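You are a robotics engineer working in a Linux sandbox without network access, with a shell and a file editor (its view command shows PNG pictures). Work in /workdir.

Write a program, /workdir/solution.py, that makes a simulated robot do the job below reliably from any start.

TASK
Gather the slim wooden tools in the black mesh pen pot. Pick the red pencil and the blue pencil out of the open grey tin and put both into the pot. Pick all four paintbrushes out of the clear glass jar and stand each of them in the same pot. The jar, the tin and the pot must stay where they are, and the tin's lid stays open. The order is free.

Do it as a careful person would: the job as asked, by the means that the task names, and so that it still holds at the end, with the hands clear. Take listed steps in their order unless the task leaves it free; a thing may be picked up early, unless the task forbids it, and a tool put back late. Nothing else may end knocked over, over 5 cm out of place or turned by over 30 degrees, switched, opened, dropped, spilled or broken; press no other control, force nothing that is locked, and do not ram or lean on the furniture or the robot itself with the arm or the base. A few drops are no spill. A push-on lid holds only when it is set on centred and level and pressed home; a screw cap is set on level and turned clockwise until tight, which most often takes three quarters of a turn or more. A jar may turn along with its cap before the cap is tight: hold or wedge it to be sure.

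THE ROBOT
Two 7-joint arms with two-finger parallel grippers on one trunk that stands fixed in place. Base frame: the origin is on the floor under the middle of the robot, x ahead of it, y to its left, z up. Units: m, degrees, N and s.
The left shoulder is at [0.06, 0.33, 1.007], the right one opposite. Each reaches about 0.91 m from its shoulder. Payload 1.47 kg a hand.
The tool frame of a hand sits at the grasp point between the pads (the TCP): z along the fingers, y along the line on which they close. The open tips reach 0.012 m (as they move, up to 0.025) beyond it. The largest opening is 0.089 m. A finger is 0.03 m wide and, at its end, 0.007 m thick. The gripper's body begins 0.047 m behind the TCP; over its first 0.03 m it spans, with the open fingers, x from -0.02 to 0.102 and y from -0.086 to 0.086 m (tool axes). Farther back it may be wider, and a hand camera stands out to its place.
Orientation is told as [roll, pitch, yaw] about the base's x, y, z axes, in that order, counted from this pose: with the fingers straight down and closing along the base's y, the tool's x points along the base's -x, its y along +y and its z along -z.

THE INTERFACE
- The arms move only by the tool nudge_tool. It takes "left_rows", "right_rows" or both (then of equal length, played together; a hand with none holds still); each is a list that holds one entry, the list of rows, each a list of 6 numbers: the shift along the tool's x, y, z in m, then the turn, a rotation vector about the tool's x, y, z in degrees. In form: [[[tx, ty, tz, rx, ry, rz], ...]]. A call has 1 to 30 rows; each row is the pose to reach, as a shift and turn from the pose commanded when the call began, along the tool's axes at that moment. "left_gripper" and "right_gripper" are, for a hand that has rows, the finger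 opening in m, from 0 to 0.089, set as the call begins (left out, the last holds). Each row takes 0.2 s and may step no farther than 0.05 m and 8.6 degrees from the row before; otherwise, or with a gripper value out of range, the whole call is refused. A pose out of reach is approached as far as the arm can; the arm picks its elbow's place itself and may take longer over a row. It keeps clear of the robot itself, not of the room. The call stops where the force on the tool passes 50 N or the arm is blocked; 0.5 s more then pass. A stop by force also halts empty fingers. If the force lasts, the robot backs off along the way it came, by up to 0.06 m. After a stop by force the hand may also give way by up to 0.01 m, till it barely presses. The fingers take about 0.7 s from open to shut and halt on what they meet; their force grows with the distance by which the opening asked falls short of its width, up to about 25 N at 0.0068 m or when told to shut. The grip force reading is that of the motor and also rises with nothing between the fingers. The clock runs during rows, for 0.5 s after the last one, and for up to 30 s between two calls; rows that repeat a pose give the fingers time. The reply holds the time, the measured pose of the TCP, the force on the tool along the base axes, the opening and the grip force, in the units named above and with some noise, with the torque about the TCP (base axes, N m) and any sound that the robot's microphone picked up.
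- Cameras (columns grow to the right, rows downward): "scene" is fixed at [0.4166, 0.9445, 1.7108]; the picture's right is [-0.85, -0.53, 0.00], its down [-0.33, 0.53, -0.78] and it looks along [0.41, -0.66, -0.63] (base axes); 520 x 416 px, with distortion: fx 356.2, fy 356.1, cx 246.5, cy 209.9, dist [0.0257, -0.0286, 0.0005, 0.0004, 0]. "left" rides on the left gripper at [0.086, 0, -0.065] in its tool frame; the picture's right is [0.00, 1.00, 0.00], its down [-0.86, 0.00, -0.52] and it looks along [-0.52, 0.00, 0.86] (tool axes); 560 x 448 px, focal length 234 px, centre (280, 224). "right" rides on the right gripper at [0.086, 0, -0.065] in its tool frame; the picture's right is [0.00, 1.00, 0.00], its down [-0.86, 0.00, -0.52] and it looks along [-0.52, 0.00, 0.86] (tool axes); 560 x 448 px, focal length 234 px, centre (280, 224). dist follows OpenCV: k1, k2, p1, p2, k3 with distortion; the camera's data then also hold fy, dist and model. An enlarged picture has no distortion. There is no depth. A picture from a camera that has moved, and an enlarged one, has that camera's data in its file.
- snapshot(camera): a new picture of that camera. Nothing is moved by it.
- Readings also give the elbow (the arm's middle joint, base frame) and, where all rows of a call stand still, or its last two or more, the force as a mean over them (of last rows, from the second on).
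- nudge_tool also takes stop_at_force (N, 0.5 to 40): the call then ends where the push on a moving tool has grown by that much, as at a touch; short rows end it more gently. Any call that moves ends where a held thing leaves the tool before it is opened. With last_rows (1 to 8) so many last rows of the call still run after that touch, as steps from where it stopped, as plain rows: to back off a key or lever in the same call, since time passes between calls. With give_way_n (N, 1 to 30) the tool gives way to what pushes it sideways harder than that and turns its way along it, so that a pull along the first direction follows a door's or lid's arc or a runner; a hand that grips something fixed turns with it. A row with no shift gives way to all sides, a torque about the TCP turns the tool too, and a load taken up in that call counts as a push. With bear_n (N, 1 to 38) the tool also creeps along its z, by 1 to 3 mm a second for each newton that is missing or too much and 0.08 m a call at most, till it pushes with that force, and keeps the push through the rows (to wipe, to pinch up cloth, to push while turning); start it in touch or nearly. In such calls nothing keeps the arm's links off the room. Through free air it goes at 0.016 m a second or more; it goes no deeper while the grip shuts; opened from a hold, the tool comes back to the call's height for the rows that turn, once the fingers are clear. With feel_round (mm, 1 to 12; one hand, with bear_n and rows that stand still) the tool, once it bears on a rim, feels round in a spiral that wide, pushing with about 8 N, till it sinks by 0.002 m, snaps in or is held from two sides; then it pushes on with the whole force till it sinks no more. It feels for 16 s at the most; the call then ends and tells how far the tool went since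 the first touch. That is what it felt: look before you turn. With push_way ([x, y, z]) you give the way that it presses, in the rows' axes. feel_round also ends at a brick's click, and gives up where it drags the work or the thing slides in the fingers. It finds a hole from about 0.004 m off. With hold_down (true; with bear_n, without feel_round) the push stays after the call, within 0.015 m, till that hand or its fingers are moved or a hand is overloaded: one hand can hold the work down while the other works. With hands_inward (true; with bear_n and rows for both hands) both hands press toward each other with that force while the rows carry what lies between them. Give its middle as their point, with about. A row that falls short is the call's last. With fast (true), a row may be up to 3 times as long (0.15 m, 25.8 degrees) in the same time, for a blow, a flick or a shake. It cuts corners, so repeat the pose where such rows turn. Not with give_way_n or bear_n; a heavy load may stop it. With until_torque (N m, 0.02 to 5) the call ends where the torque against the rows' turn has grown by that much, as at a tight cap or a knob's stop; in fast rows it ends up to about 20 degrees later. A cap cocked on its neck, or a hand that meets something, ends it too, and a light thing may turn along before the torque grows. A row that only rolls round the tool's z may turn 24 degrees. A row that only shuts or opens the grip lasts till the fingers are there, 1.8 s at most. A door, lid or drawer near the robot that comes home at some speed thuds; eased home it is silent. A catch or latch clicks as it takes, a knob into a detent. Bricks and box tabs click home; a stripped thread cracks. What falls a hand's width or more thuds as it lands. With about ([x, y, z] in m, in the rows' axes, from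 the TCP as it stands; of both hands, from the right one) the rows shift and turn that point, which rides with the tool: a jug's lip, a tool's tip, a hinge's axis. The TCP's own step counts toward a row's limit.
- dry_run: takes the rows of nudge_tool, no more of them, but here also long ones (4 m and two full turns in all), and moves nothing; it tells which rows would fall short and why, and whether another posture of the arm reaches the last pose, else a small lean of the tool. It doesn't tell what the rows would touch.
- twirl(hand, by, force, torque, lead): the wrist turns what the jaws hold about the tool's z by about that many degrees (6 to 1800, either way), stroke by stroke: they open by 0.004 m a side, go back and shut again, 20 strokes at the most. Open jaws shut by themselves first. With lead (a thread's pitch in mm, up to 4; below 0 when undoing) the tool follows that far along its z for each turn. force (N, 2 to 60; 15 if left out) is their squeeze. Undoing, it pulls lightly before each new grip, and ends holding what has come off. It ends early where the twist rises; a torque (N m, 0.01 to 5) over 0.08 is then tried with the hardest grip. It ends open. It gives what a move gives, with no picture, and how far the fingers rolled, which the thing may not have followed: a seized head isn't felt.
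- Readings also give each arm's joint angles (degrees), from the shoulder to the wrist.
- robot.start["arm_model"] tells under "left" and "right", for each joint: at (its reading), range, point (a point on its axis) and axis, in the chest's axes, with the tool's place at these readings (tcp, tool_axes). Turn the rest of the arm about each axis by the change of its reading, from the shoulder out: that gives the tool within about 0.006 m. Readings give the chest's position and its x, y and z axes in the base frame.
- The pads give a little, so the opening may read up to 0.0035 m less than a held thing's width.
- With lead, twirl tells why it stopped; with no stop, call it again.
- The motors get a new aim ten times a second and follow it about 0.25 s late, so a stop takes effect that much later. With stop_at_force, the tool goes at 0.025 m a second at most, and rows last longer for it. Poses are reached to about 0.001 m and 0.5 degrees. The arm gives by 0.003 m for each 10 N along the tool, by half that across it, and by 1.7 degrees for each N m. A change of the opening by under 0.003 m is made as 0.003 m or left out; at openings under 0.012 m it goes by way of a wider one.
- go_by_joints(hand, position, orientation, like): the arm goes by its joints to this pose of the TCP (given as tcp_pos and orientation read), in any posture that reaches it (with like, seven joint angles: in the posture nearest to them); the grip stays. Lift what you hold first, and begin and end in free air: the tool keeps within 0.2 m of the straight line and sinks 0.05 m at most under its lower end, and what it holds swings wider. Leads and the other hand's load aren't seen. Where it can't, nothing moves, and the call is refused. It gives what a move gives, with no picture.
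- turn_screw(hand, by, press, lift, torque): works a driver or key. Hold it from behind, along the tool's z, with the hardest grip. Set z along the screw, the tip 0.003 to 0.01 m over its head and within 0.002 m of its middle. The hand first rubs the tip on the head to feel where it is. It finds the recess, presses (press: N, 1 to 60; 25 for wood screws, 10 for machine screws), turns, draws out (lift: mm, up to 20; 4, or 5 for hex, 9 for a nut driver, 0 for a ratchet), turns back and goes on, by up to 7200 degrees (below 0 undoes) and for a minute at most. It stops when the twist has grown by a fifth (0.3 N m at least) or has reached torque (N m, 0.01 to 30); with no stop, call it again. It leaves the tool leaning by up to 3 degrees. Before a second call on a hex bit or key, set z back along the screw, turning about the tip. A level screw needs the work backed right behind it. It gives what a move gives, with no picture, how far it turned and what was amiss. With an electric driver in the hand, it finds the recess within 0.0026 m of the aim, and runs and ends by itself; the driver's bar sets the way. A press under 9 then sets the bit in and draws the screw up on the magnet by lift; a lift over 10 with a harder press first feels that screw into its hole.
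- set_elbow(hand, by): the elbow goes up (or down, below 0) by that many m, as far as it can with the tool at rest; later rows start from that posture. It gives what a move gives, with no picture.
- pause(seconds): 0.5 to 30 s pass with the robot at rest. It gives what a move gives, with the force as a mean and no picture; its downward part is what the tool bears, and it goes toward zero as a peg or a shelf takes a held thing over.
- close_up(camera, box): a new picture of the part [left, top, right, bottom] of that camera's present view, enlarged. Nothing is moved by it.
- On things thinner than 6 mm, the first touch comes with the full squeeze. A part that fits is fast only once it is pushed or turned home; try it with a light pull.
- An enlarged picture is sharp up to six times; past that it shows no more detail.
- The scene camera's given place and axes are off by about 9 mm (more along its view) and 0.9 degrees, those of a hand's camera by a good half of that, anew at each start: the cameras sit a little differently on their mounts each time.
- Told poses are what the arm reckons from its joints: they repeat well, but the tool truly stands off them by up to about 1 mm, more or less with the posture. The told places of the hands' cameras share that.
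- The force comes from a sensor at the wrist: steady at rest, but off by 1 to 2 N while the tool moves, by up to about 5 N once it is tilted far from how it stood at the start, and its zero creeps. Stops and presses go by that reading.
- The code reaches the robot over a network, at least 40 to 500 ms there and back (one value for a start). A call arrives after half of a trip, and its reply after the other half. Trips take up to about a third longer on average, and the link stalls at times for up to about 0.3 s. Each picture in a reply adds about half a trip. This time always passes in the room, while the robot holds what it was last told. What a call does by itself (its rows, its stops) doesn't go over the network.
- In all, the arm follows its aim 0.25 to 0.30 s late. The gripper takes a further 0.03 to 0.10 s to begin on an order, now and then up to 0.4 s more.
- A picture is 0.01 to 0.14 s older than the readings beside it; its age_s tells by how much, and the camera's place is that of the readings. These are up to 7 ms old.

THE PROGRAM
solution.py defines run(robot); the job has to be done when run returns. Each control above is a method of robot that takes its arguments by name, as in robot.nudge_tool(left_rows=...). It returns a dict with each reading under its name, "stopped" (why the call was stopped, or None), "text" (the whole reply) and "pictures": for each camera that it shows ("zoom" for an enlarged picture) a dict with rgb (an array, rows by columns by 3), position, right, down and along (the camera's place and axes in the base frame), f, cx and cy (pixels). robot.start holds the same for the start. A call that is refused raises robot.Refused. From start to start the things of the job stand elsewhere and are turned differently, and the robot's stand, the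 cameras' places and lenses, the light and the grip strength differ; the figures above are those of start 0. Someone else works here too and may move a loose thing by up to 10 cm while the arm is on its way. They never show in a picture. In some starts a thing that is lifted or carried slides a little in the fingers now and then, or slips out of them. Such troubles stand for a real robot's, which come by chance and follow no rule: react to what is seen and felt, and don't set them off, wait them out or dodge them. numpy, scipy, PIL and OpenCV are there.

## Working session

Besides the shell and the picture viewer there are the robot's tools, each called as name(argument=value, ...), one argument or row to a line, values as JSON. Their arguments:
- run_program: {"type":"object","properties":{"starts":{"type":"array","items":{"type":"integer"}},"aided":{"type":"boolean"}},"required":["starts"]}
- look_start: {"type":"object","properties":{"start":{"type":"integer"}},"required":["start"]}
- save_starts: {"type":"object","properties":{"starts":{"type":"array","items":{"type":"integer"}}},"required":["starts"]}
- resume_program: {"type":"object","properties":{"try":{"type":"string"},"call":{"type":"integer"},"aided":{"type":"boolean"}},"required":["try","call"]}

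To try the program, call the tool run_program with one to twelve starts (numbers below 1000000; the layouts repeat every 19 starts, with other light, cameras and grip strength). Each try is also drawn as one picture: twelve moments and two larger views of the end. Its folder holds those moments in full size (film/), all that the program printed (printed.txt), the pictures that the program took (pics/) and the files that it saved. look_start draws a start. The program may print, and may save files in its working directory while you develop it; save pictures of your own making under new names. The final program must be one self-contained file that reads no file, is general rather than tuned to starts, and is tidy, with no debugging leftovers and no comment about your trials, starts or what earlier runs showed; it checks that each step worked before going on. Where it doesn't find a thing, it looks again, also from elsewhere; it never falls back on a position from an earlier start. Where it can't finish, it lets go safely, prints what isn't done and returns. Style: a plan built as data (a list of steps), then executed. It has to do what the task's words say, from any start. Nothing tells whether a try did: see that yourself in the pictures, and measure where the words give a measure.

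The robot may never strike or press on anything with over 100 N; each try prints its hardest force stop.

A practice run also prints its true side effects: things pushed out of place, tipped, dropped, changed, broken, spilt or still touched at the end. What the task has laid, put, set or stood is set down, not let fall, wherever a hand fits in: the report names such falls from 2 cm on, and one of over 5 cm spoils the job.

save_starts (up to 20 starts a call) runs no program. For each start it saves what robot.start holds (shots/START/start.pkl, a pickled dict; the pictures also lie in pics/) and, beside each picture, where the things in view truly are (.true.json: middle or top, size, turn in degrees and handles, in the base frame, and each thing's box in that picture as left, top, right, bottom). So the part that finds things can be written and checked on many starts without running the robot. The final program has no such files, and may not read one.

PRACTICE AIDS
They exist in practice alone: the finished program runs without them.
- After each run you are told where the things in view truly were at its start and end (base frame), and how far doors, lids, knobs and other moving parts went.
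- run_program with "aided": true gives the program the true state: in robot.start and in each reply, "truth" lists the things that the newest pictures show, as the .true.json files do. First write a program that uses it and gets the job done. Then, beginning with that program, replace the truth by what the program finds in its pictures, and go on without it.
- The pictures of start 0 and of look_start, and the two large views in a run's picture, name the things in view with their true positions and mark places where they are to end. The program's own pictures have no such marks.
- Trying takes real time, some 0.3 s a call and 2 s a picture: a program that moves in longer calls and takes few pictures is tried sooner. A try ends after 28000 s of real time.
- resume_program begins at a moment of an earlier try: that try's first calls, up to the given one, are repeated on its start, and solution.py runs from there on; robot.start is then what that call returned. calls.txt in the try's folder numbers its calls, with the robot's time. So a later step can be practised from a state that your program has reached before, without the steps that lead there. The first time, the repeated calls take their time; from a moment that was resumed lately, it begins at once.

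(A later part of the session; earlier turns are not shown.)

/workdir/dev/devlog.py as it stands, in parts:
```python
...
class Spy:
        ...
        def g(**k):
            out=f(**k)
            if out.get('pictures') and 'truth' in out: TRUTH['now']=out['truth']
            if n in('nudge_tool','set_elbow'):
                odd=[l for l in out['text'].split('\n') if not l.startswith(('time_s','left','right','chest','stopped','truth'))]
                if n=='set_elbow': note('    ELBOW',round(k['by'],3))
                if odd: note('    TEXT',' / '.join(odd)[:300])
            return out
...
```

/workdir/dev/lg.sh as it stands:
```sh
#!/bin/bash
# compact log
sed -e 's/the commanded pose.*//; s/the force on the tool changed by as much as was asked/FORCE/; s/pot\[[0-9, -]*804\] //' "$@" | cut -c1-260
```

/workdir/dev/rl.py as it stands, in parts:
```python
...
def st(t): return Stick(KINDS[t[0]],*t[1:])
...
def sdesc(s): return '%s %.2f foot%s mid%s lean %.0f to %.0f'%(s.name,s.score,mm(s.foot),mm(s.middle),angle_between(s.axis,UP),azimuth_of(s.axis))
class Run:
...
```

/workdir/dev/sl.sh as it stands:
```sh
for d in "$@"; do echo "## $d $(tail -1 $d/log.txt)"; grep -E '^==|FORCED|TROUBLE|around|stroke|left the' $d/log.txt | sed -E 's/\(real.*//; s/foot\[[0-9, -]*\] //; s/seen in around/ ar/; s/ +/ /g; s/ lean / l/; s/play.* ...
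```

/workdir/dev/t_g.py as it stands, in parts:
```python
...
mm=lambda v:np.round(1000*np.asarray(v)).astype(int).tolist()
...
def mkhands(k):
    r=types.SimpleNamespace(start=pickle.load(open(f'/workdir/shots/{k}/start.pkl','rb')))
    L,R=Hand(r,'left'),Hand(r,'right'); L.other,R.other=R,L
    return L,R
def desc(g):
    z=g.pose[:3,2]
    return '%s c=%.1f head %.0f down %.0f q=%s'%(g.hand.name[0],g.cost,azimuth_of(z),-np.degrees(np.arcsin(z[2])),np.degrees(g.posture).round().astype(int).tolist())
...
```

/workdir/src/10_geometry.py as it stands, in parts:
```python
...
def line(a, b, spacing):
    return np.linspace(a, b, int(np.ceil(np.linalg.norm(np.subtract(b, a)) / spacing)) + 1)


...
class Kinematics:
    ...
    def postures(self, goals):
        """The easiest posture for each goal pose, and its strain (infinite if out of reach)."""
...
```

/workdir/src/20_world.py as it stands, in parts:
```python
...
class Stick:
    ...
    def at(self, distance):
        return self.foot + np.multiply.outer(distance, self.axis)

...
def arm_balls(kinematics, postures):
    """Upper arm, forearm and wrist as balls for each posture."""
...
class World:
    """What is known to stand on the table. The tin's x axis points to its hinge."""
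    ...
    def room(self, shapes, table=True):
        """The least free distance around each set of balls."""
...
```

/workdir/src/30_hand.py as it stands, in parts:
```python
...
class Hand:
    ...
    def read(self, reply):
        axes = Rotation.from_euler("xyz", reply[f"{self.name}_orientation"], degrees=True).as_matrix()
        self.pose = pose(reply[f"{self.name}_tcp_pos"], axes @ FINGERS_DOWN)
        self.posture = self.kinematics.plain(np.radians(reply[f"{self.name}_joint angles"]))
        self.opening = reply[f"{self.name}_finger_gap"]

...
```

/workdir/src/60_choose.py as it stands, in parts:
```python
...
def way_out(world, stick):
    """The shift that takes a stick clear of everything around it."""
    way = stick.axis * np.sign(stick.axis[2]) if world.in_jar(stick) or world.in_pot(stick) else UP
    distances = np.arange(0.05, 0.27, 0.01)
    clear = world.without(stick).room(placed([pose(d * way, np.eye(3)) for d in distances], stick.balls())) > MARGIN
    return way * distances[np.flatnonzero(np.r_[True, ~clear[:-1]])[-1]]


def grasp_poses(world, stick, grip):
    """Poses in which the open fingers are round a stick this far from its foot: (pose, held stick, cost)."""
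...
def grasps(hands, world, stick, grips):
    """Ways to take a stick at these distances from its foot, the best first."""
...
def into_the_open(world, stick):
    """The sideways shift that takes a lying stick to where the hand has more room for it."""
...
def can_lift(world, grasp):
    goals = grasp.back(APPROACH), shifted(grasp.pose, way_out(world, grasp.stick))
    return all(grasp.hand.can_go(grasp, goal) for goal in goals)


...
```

```bash
cd /workdir; grep -E '^==|FORCED|TROUBLE|  load|truth|  grasp' runs/022_start42/log.txt | sed -n '/paintbrush 1/,$p' | sed -E 's/(pencil|jar|tin|pot)\[[0-9, -]*\][0-9]* ?//g; s/q=\[[^]]*\]//; s/\| pot.*//; s/\(real.*//; s/brush\[/[/g' | awk '$0!=p{print}{p=$0}' | cut -c1-170; W=500 bash dev/sl.sh runs/022_start{43,44,45} | grep FORCED
```

```text
== stand paintbrush 1 of 4 in the pot 
      truth [581, -230, 926]84 [592, -224, 926]87 [597, -207, 926]90 [590, -197, 924]95 
  grasp right c=4.7 at [568, -250, 985] head 49 down 9  | grip 168.0 slant 12.0 way -1 depth 3.8 | red brush 1.09 foot[579, -222, 814] mid[581, -230, 926] lean 4 to -78 
  load grip 171.4 slant 12.5 way -1 depth 5.9 | red brush 0.99 foot[657, -54, 949] mid[701, -47, 1053] lean 23 to 9 
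      truth [704, -47, 1054]109 [592, -223, 926]86 [597, -208, 926]91 [590, -197, 924]95 
  load grip 170.1 slant 11.8 way -1 depth 4.0 | red brush 1.13 foot[643, -56, 915] mid[689, -49, 1017] lean 24 to 8 
      truth [690, -49, 1018]109 [592, -223, 926]86 [597, -208, 926]91 [590, -197, 924]95 
FORCED SLIP red brush 1.13 foot[611, -60, 844] mid[657, -53, 947] lean 24 to 8
  TROUBLE the red brush slipped out
      truth [645, -45, 897]120 [592, -223, 926]86 [597, -208, 926]91 [590, -197, 924]95 
== stand paintbrush 2 of 4 in the pot 
      truth [645, -45, 897]120 [592, -223, 926]86 [597, -208, 926]91 [590, -197, 924]95 
  grasp right c=2.1 at [595, -243, 1003] head 86 down 32  | grip 180.0 slant 36.0 way 1 depth 5.7 | black brush 0.93 foot[587, -215, 814] mid[592, -222, 926] lean 5 to -5
FORCED SLIP black brush 0.93 foot[545, -228, 1007] mid[588, -216, 1110] lean 23 to 16
  TROUBLE the right hand was stopped on its way
      truth [645, -45, 897]120 [561, -214, 920]106 [597, -208, 926]90 [590, -197, 924]95 
  grasp right c=2.4 at [549, -227, 987] head 116 down 44  | grip 168.0 slant 36.0 way 1 depth 5.7 | black brush 0.79 foot[599, -205, 816] mid[561, -211, 922] lean 20 to -
  load grip 174.2 slant 35.3 way 1 depth 8.1 | black brush 1.07 foot[653, -56, 948] mid[699, -48, 1050] lean 25 to 9 
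      truth [645, -45, 897]120 [702, -48, 1052]111 [597, -208, 926]91 [590, -197, 924]95 
  load grip 173.2 slant 35.3 way 1 depth 8.1 | black brush 1.13 foot[641, -54, 915] mid[687, -47, 1018] lean 24 to 8 
      truth [645, -45, 897]120 [689, -47, 1019]110 [597, -208, 926]91 [590, -197, 924]95 
  load grip 172.6 slant 35.4 way 1 depth 9.0 | black brush 0.89 foot[595, -62, 809] mid[640, -55, 912] lean 24 to 8 
      truth [645, -45, 897]120 [642, -55, 912]110 [597, -208, 926]91 [590, -197, 924]95 
      truth [645, -44, 897]120 [645, -53, 898]118 [597, -208, 926]91 [590, -197, 924]95 
== stand paintbrush 3 of 4 in the pot 
      truth [645, -44, 897]120 [645, -53, 898]118 [597, -208, 926]91 [590, -197, 924]95 
  grasp right c=4.0 at [602, -228, 997] head 91 down 11  | grip 180.0 slant 12.0 way -1 depth 3.8 | blue brush 0.99 foot[587, -205, 814] mid[596, -206, 926] lean 5 to -11
FORCED SLIP blue brush 0.99 foot[786, -52, 1059] mid[718, -141, 1072] lean 83 to -127
  TROUBLE the right hand was stopped on its way
      truth [645, -44, 897]120 [645, -53, 898]118 [727, -154, 804]72 [590, -197, 924]95 
  grasp right c=1.2 at [588, -191, 992] head -16 down 47  | grip 168.0 slant 36.0 way 1 depth 5.7 | red brush 1.21 foot[567, -200, 813] mid[589, -197, 923] lean 12 to 9 
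  load grip 167.4 slant 36.1 way 1 depth 5.0 | red brush 1.14 foot[654, -61, 951] mid[695, -60, 1056] lean 21 to 2 
      truth [645, -44, 897]120 [645, -53, 898]118 [727, -154, 804]72 [696, -59, 1056]94 
  load grip 167.6 slant 36.3 way 1 depth 5.3 | red brush 1.15 foot[638, -61, 913] mid[678, -59, 1018] lean 21 to 2 
      truth [645, -44, 897]120 [645, -53, 898]118 [727, -154, 804]72 [679, -59, 1019]94 
  load grip 168.1 slant 36.3 way 1 depth 6.2 | red brush 1.09 foot[594, -62, 808] mid[635, -61, 913] lean 22 to 2 
      truth [645, -44, 897]120 [645, -53, 898]118 [727, -154, 804]72 [637, -60, 913]94 
      truth [644, -42, 896]121 [644, -50, 897]119 [727, -154, 804]72 [643, -57, 899]105 
== stand paintbrush 4 of 4 in the pot 
      truth [644, -42, 896]121 [644, -50, 897]119 [727, -154, 804]72 [643, -57, 899]105 
  grasp right c=3.3 at [695, -200, 826] head -124 down 89  | grip 168.0 slant 0.0 way -1 depth 4.4 | blue brush 1.18 foot[789, -61, 802] mid[726, -154, 804] lean 89 to -1
  load grip 174.0 slant 2.0 way -1 depth 5.6 | blue brush 1.16 foot[646, -21, 945] mid[679, -17, 1052] lean 17 to 8 
      truth [644, -42, 896]121 [644, -50, 897]119 [680, -16, 1053]90 [643, -57, 899]105 
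  load grip 173.0 slant 2.0 way -1 depth 5.6 | blue brush 1.18 foot[632, -21, 914] mid[668, -17, 1021] lean 19 to 7 
      truth [644, -42, 896]121 [644, -50, 897]119 [668, -16, 1021]90 [643, -57, 899]105 
  load grip 173.0 slant 2.5 way -1 depth 6.5 | blue brush 1.06 foot[596, -25, 807] mid[631, -21, 914] lean 18 to 7 
      truth [644, -42, 896]121 [644, -50, 897]119 [632, -20, 914]90 [643, -57, 899]105 
      truth [645, -42, 896]121 [644, -50, 897]119 [638, -20, 901]95 [643, -58, 899]105 
== take the hands away 
 |== put pencil 2 of 2 into the pot  |FORCED SLIP red pencil 0.89 mid[597, 268, 998] l93 to -84 | TROUBLE the left hand was stopped on its way |FORCED SLIP red pencil 1.00 mid[697, -71, 992] l24 to 8 | TROUBLE the red pencil slipped out
 |== stand paintbrush 3 of 4 in the pot  |FORCED SLIP blue brush 0.92 mid[568, -214, 1114] l30 to -28 | TROUBLE the right hand was stopped on its way | ar blue pencil 0.84 mid[664, -317, 806] l88 to -40 | ar blue brush 1.03 mid[680, -331, 806] l88 to -40 |FORCED SLIP black brush 1.08 mid[671, -70, 949] l20 to 20 | TROUBLE the black brush slipped out | ar blue pencil 0.83 mid[666, -319, 805] l88 to -40 | ar blue brush 0.95 mid[681, -331, 805] l88 to -40
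 |== stand paintbrush 2 of 4 in the pot  |FORCED SLIP black brush 0.90 mid[599, -205, 1050] l44 to 16 | TROUBLE the right hand was stopped on its way | ar black pencil 0.61 mid[732, -159, 805] l91 to -161 | ar black brush 1.05 mid[745, -155, 805] l89 to 18 |FORCED SLIP blue brush 0.96 mid[612, -260, 1123] l5 to -11 | TROUBLE the right hand was stopped on its way | ar black pencil 0.76 mid[729, -160, 804] l92 to -162 | ar black brush 1.07 mid[746, -155, 804] l89 to 18 | ar blue pencil 0.75 mid[73
 |== stand paintbrush 4 of 4 in the pot  | ar blue pencil 0.88 mid[727, -240, 804] l89 to 8 | ar blue brush 1.15 mid[753, -236, 804] l89 to 8 |FORCED SLIP blue brush 1.25 mid[604, -23, 1037] l18 to 6 | TROUBLE the blue brush slipped out
 |== put pencil 1 of 2 into the pot  | REAL SLIP | TROUBLE the left hand was stopped on its way |FORCED SLIP blue pencil 0.98 mid[565, 268, 885] l90 to -92 | TROUBLE the left hand was stopped on its way |FORCED SLIP blue pencil 0.98 mid[734, 105, 1055] l98 to 130 | TROUBLE the left hand was stopped on its way | ar blue pencil 0.96 mid[741, 116, 805] l90 to 128 | ar blue pencil 1.00 mid[742, 116, 805] l90 to 128
 |== put pencil 2 of 2 into the pot  | ar blue pencil 0.97 mid[742, 115, 805] l90 to 128 | ar blue pencil 1.00 mid[742, 114, 805] l90 to 128 |FORCED SLIP blue pencil 1.00 mid[743, 115, 948] l90 to 128 | TROUBLE the left hand was stopped on its way | ar blue pencil 0.88 mid[742, 116, 805] l90 to 128 | ar blue pencil 0.96 mid[742, 115, 805] l90 to 127 |FORCED SLIP blue pencil 0.96 mid[586, 29, 987] l89 to 97 | TROUBLE the left hand was stopped on its way | ar blue pencil 0.97 mid[577, 7, 804] l91 
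```

```bash
cd /workdir; cat dev/t_nr.py; cat > dev/t_st.py <<'P'
exec(open('/workdir/dev/rl.py').read())
exec(open('/workdir/dev/t_g.py').read().split("if __name__")[0].split('\n',1)[1])
import time
def world_at(d,k=-1):
    r=Run(d); e=[e for e in r.events if e['what']=='around' and e['found']][k]
    s=st(e['found'][0]); return World(r.table,e['pot'],e['jar'],e['tin'],tuple(st(x) for x in e['known'])+(s,)),s
if __name__=='__main__':
  hands=mkhands(0)
  for d,k in (('runs/022_start38',-1),('runs/022_start41',3),('runs/022_start40',-1)):
    w,s=world_at(d,k); print(d,sdesc(s),'pot',mm(w.pot),'jar',mm(w.jar),'tin',mm(w.tin[:3,3]))
    for grip in line(0.02,s.kind.paint[1],0.02):
        o=list(grasp_poses(w,s,grip)); g=grasps(hands,w,s,[grip])
        print('  grip',mm(grip),mm(s.at(grip)),'poses',len(o),'reached',len(g),'lift',sum(can_lift(w,x) for x in g), desc(g[0]) if g else '', mm(way_out(w,s)))
    print('  roll',mm(into_the_open(w,s)))
P
python3 dev/t_st.py
```

```text
exec(open('/workdir/dev/rl.py').read())
exec(open('/workdir/dev/t_g.py').read().split("if __name__")[0].split('\n',1)[1])
d=sys.argv[1]; r=Run(d); k=int(d.split('start')[1])%19; hands={h.name:h for h in mkhands(k)}
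for e in r.events:
    if e['what']=='noroute':
        w=World(e['table'],e['pot'],e['jar'],e['tin'],tuple(st(t) for t in e['known']))
        for n,(aim,q,op,held) in e['hands'].items():
            h=hands[n]; h.aim=h.pose=aim; h.posture=q; h.opening=op; h.held=held and st(held)
        h=hands[e['hand']]; goal=e['goal']
        (q,),(s,)=h.kinematics.postures([goal])
        print('pic',e['pic'],h.name,'from',mm(h.pose[:3,3]),np.degrees(h.posture).round(),'to',mm(goal[:3,3]),np.degrees(q).round(),'strain %.1f'%s,'held',bool(h.held),'other',mm(h.other.pose[:3,3]))
        print(' room',h.room(w,[h.aim,goal],np.array([h.posture,q])),'other',h.room_from_other([h.aim,goal],np.array([h.posture,q])))
        import time; t0=time.time(); p=h.route(w,goal,q); print(' route',p is not None and len(p),'%.1f s'%(time.time()-t0), p and max(T[2,3] for T in p))
runs/022_start38 blue brush 1.28 foot[834, -155, 801] mid[721, -148, 804] lean 89 to 176 pot [579, -203, 800] jar [675, -261, 800] tin [671, 219, 800]
  grip 20 [814, -153, 802] poses 90 reached 0 lift 0  [0, 0, 220]
  grip 38 [796, -152, 802] poses 70 reached 0 lift 0  [0, 0, 220]
  grip 56 [777, -151, 803] poses 56 reached 0 lift 0  [0, 0, 220]
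  grip 74 [759, -150, 803] poses 53 reached 4 lift 0 r c=10.9 head 98 down 84 q=[12, 69, 2, 32, 5, 79, 15] [0, 0, 220]
  grip 93 [741, -149, 803] poses 44 reached 11 lift 0 r c=6.4 head 176 down 89 q=[15, 63, -1, 44, 1, 75, 18] [0, 0, 220]
  grip 111 [723, -148, 804] poses 29 reached 2 lift 0 r c=9.7 head -102 down 82 q=[19, 60, -3, 47, -4, 77, 22] [0, 0, 220]
  grip 129 [705, -146, 804] poses 19 reached 1 lift 0 r c=13.7 head 146 down 75 q=[11, 72, 3, 26, 8, 93, 15] [0, 0, 220]
  grip 147 [687, -145, 804] poses 12 reached 4 lift 0 r c=7.6 head 176 down 77 q=[14, 65, 1, 38, 4, 90, 18] [0, 0, 220]
  grip 165 [669, -144, 805] poses 6 reached 0 lift 0  [0, 0, 220]
  roll [0, 0, 0]
runs/022_start41 red pencil 0.83 foot[702, 122, 805] mid[777, 164, 805] lean 90 to 29 pot [645, 78, 801] jar [675, -210, 801] tin [670, 269, 801]
  grip 20 [719, 132, 805] poses 0 reached 0 lift 0  [0, 0, 210]
  grip 40 [737, 141, 805] poses 0 reached 0 lift 0  [0, 0, 210]
  grip 60 [754, 151, 805] poses 9 reached 0 lift 0  [0, 0, 210]
  grip 80 [771, 161, 805] poses 19 reached 0 lift 0  [0, 0, 210]
  grip 99 [789, 170, 805] poses 29 reached 0 lift 0  [0, 0, 210]
  grip 119 [806, 180, 805] poses 40 reached 0 lift 0  [0, 0, 210]
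  grip 139 [824, 189, 805] poses 51 reached 0 lift 0  [0, 0, 210]
  grip 159 [841, 199, 805] poses 60 reached 0 lift 0  [0, 0, 210]
  roll [13, -23, 0]
runs/022_start40 blue pencil 0.83 foot[697, 137, 806] mid[775, 175, 805] lean 91 to 26 pot [662, 21, 800] jar [626, -160, 800] tin [621, 319, 800]
  grip 20 [715, 146, 806] poses 82 reached 36 lift 28 l c=5.1 head -154 down 89 q=[17, 52, -2, 62, 2, 66, 41] [0, 0, 50]
  grip 40 [733, 154, 806] poses 80 reached 30 lift 22 l c=5.2 head -154 down 89 q=[15, 57, -2, 54, 2, 70, 40] [0, 0, 50]
  grip 60 [751, 163, 806] poses 80 reached 20 lift 16 l c=5.4 head -154 down 89 q=[14, 64, -2, 41, 2, 76, 39] [0, 0, 50]
  grip 80 [769, 172, 805] poses 80 reached 12 lift 10 l c=7.5 head 26 down 79 q=[18, 54, -5, 61, -4, 56, 43] [0, 0, 50]
  grip 99 [786, 181, 805] poses 82 reached 8 lift 4 l c=7.6 head 26 down 79 q=[16, 59, -5, 52, -3, 60, 42] [0, 0, 50]
  grip 119 [804, 189, 805] poses 86 reached 4 lift 0 l c=7.8 head 26 down 79 q=[15, 67, -5, 38, -3, 66, 40] [0, 0, 50]
  grip 139 [822, 198, 805] poses 90 reached 0 lift 0  [0, 0, 50]
  grip 159 [840, 207, 804] poses 90 reached 0 lift 0  [0, 0, 50]
  roll [0, 0, 0]
```

View /workdir/runs/022_start40/film.png

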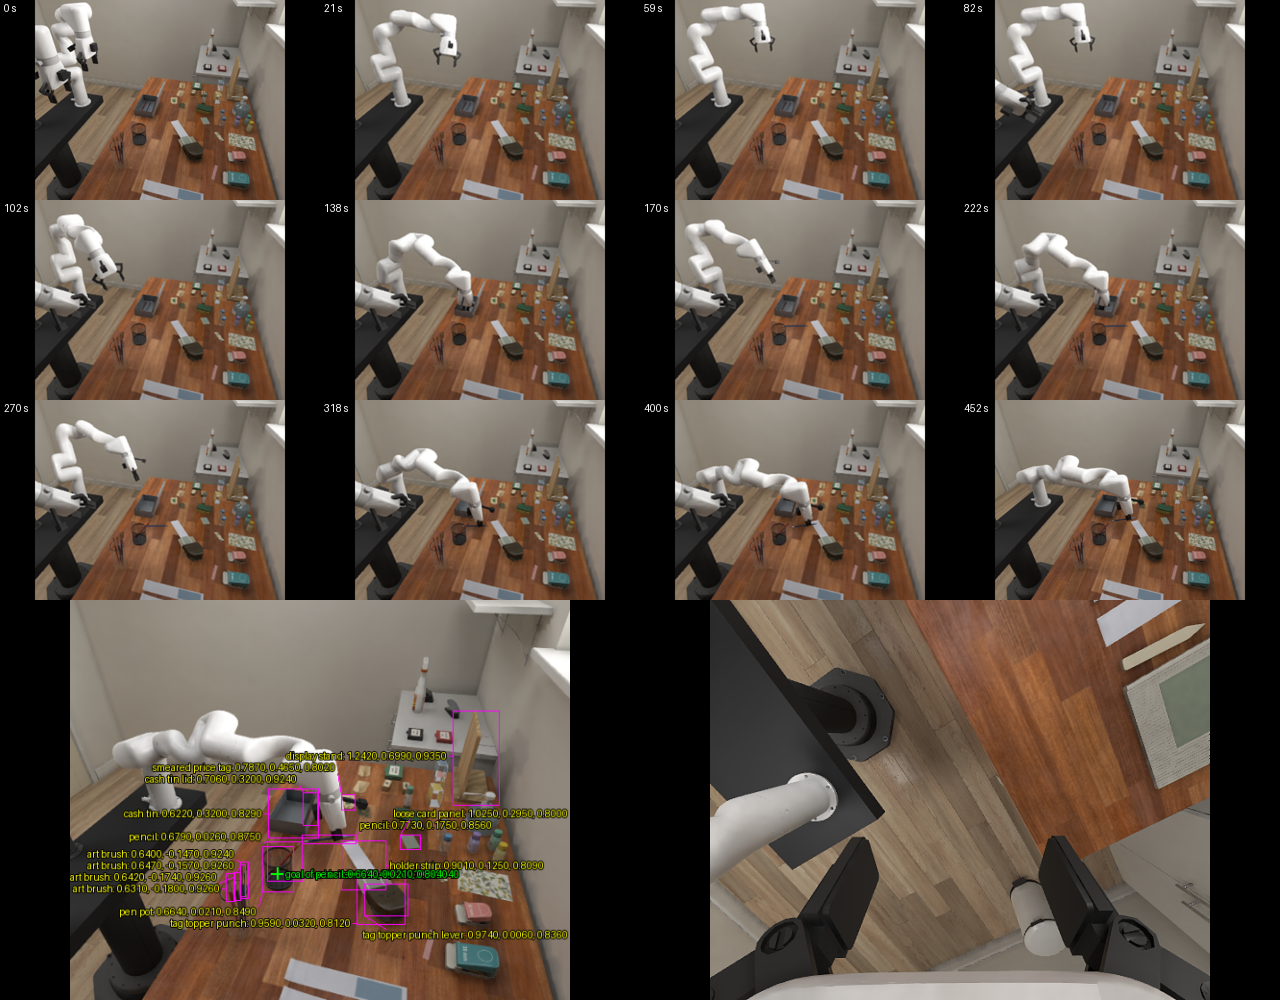

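```bash
cd /workdir; grep -E '^==|FORCED|TROUBLE|truth|  grasp|refine_tin|stopped|placing' runs/022_start39/log.txt | sed -n '/pencil 2 of/,/paintbrush 1/p' | sed -E 's/(brush|jar|pot)\[[0-9, -]*\][0-9]* ?//g; s/\(real.*//' | dev/lg.sh | awk '$0!=p{print}{p=$0}' | cut -c1-200
cat > /tmp/t.py <<'P'
exec(open('/workdir/dev/t_st.py').read().split("if __name__")[0].replace('.split("if __name__")','.split("if __"+"name__")') if 0 else open('/workdir/dev/t_st.py').read().rsplit("if __name__",1)[0])
hands=mkhands(0); w,s=world_at('runs/022_start41',3)
for grip in (.06,.08,.1,.12):
    o=list(grasp_poses(w,s,grip)); poses=np.array([x[0] for x in o])
    for h in hands:
        q,strain=h.kinematics.postures(poses); arm=w.room(arm_balls(h.kinematics,q)[:,7:])
        print(grip,h.name,len(o),'ik',np.isfinite(strain).sum(),'arm',arm[np.isfinite(strain)].round(3))
    print(np.unique(poses[:,:3,2].round(1),axis=0).tolist())
P
python3 /tmp/t.py
```

```text
== put pencil 2 of 2 into the pot 
  vessel refine_tin [621, 269, 800] 0.67 pic 37
      truth pencil[570, 101, 876]65 pencil[588, 270, 806]0 tin[622, 270, 829]0 
  grasp left c=7.1 at [590, 228, 828] head -180 down 86 q=[17, 25, -7, 106, 5, 52, 98] | grip 128.0 slant 0.0 way -1 depth 3.8 | red pencil 0.87 foot[588, 356, 806] mid[588, 269, 806] lean 90 to -90 
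    play l t=208.6 [591, 227, 828] miss 4.9 0.2 gap 0.0149 F [-1.0, -0.2, 1.1] [20, 26, -10, 106, 7, 53, 96] stopped in row 12 (left hand): FORCE; 
  placing left c=2.6 at [575, 79, 931] head 32 down 25 q=[44, 19, 1, 117, -80, 64, -57] | grip 128.0 slant 0.0 way -1 depth 3.8 | red pencil 0.87 foot[537, 74, 807] mid[573, 84, 885] lean 26 to 16 
FORCED SLIP red pencil 0.87 foot[626, 77, 973] mid[646, 122, 1045] lean 34 to 66
  TROUBLE the left hand was stopped on its way
      truth pencil[570, 101, 876]65 pencil[655, 245, 833]112 tin[622, 270, 829]0
  vessel refine_tin [621, 269, 800] 0.67 pic 46
      truth pencil[570, 101, 876]65 pencil[655, 245, 833]112 tin[622, 270, 829]0 
  grasp left c=7.6 at [639, 297, 829] head 24 down 84 q=[4, 27, 1, 106, -5, 42, -59] | grip 140.0 slant 0.0 way -1 depth 3.8 | red pencil 0.66 foot[698, 170, 806] mid[663, 249, 806] lean 90 to 114 
    play l t=272.3 [638, 296, 828] miss 4.8 0.1 gap 0.0149 F [-0.7, -0.6, 1.4] [3, 27, 2, 107, -5, 42, -58] stopped in row 12 (left hand): FORCE; 
FORCED SLIP red pencil 0.66 foot[696, 169, 978] mid[661, 248, 978] lean 90 to 114
  TROUBLE the left hand was stopped on its way
      truth pencil[570, 101, 876]65 pencil[668, 237, 835]155 tin[629, 269, 829]0
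  vessel refine_tin [628, 268, 800] 0.67 pic 55
      truth pencil[570, 101, 876]65 pencil[668, 237, 835]155 tin[629, 269, 829]0 
  grasp left c=2.0 at [649, 274, 836] head -16 down 75 q=[1, 24, 4, 114, 3, 28, -61] | grip 128.0 slant -12.0 way -1 depth 6.8 | red pencil 0.99 foot[700, 164, 867] mid[668, 238, 834] lean 112 to 113 
FORCED SLIP red pencil 0.99 foot[700, 164, 921] mid[668, 238, 888] lean 112 to 113
  TROUBLE the left hand was stopped on its way
      truth pencil[570, 101, 876]65 pencil[669, 237, 835]156 tin[629, 269, 829]0
  vessel refine_tin [628, 267, 800] 0.68 pic 72
      truth pencil[570, 101, 876]65 pencil[669, 237, 835]156 tin[629, 269, 829]0 
  grasp left c=3.3 at [648, 284, 836] head -57 down 56 q=[-5, 25, 3, 113, 53, 36, 68] | grip 128.0 slant 12.0 way 1 depth 3.8 | red pencil 1.00 foot[700, 164, 866] mid[669, 238, 834] lean 112 to 112 
  placing left c=2.7 at [578, 81, 935] head 34 down 37 q=[43, 16, -2, 114, -67, 57, 110] | grip 128.0 slant 12.0 way 1 depth 3.8 | red pencil 1.00 foot[538, 75, 807] mid[574, 85, 885] lean 26 to 16 
      truth pencil[570, 101, 876]65 pencil[640, 103, 1028]116 tin[629, 269, 829]0 
      truth pencil[570, 101, 876]65 pencil[624, 95, 992]115 tin[629, 269, 829]0 
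      truth pencil[570, 101, 876]65 pencil[573, 84, 886]115 tin[629, 269, 829]0 
      truth pencil[570, 102, 876]65 pencil[574, 91, 877]124 tin[629, 269, 829]0
== stand paintbrush 1 of 4 in the pot 
0.06 left 9 ik 0 arm []
0.06 right 9 ik 0 arm []
[[-0.6, -0.2, -0.8], [-0.5, -0.3, -0.8], [-0.5, -0.2, -0.8]]
0.08 left 19 ik 0 arm []
0.08 right 19 ik 0 arm []
[[-0.6, -0.2, -0.8], [-0.5, -0.4, -0.8], [-0.5, -0.3, -0.8], [-0.5, -0.2, -0.8], [-0.4, -0.2, -0.9], [-0.4, -0.1, -0.9]]
0.1 left 29 ik 0 arm []
0.1 right 29 ik 0 arm []
[[-0.6, -0.2, -0.8], [-0.5, -0.4, -0.8], [-0.5, -0.3, -0.8], [-0.5, -0.2, -0.8], [-0.4, -0.2, -0.9], [-0.4, -0.1, -0.9], [-0.3, -0.3, -0.9], [-0.3, -0.2, -0.9], [-0.2, -0.1, -1.0], [-0.2, -0.0, -1.0]]
0.12 left 40 ik 0 arm []
0.12 right 40 ik 0 arm []
[[-0.6, -0.2, -0.8], [-0.5, -0.4, -0.8], [-0.5, -0.3, -0.8], [-0.5, -0.2, -0.8], [-0.4, -0.2, -0.9], [-0.4, -0.1, -0.9], [-0.3, -0.3, -0.9], [-0.3, -0.2, -0.9], [-0.2, -0.1, -1.0], [-0.2, -0.0, -1.0]]
```

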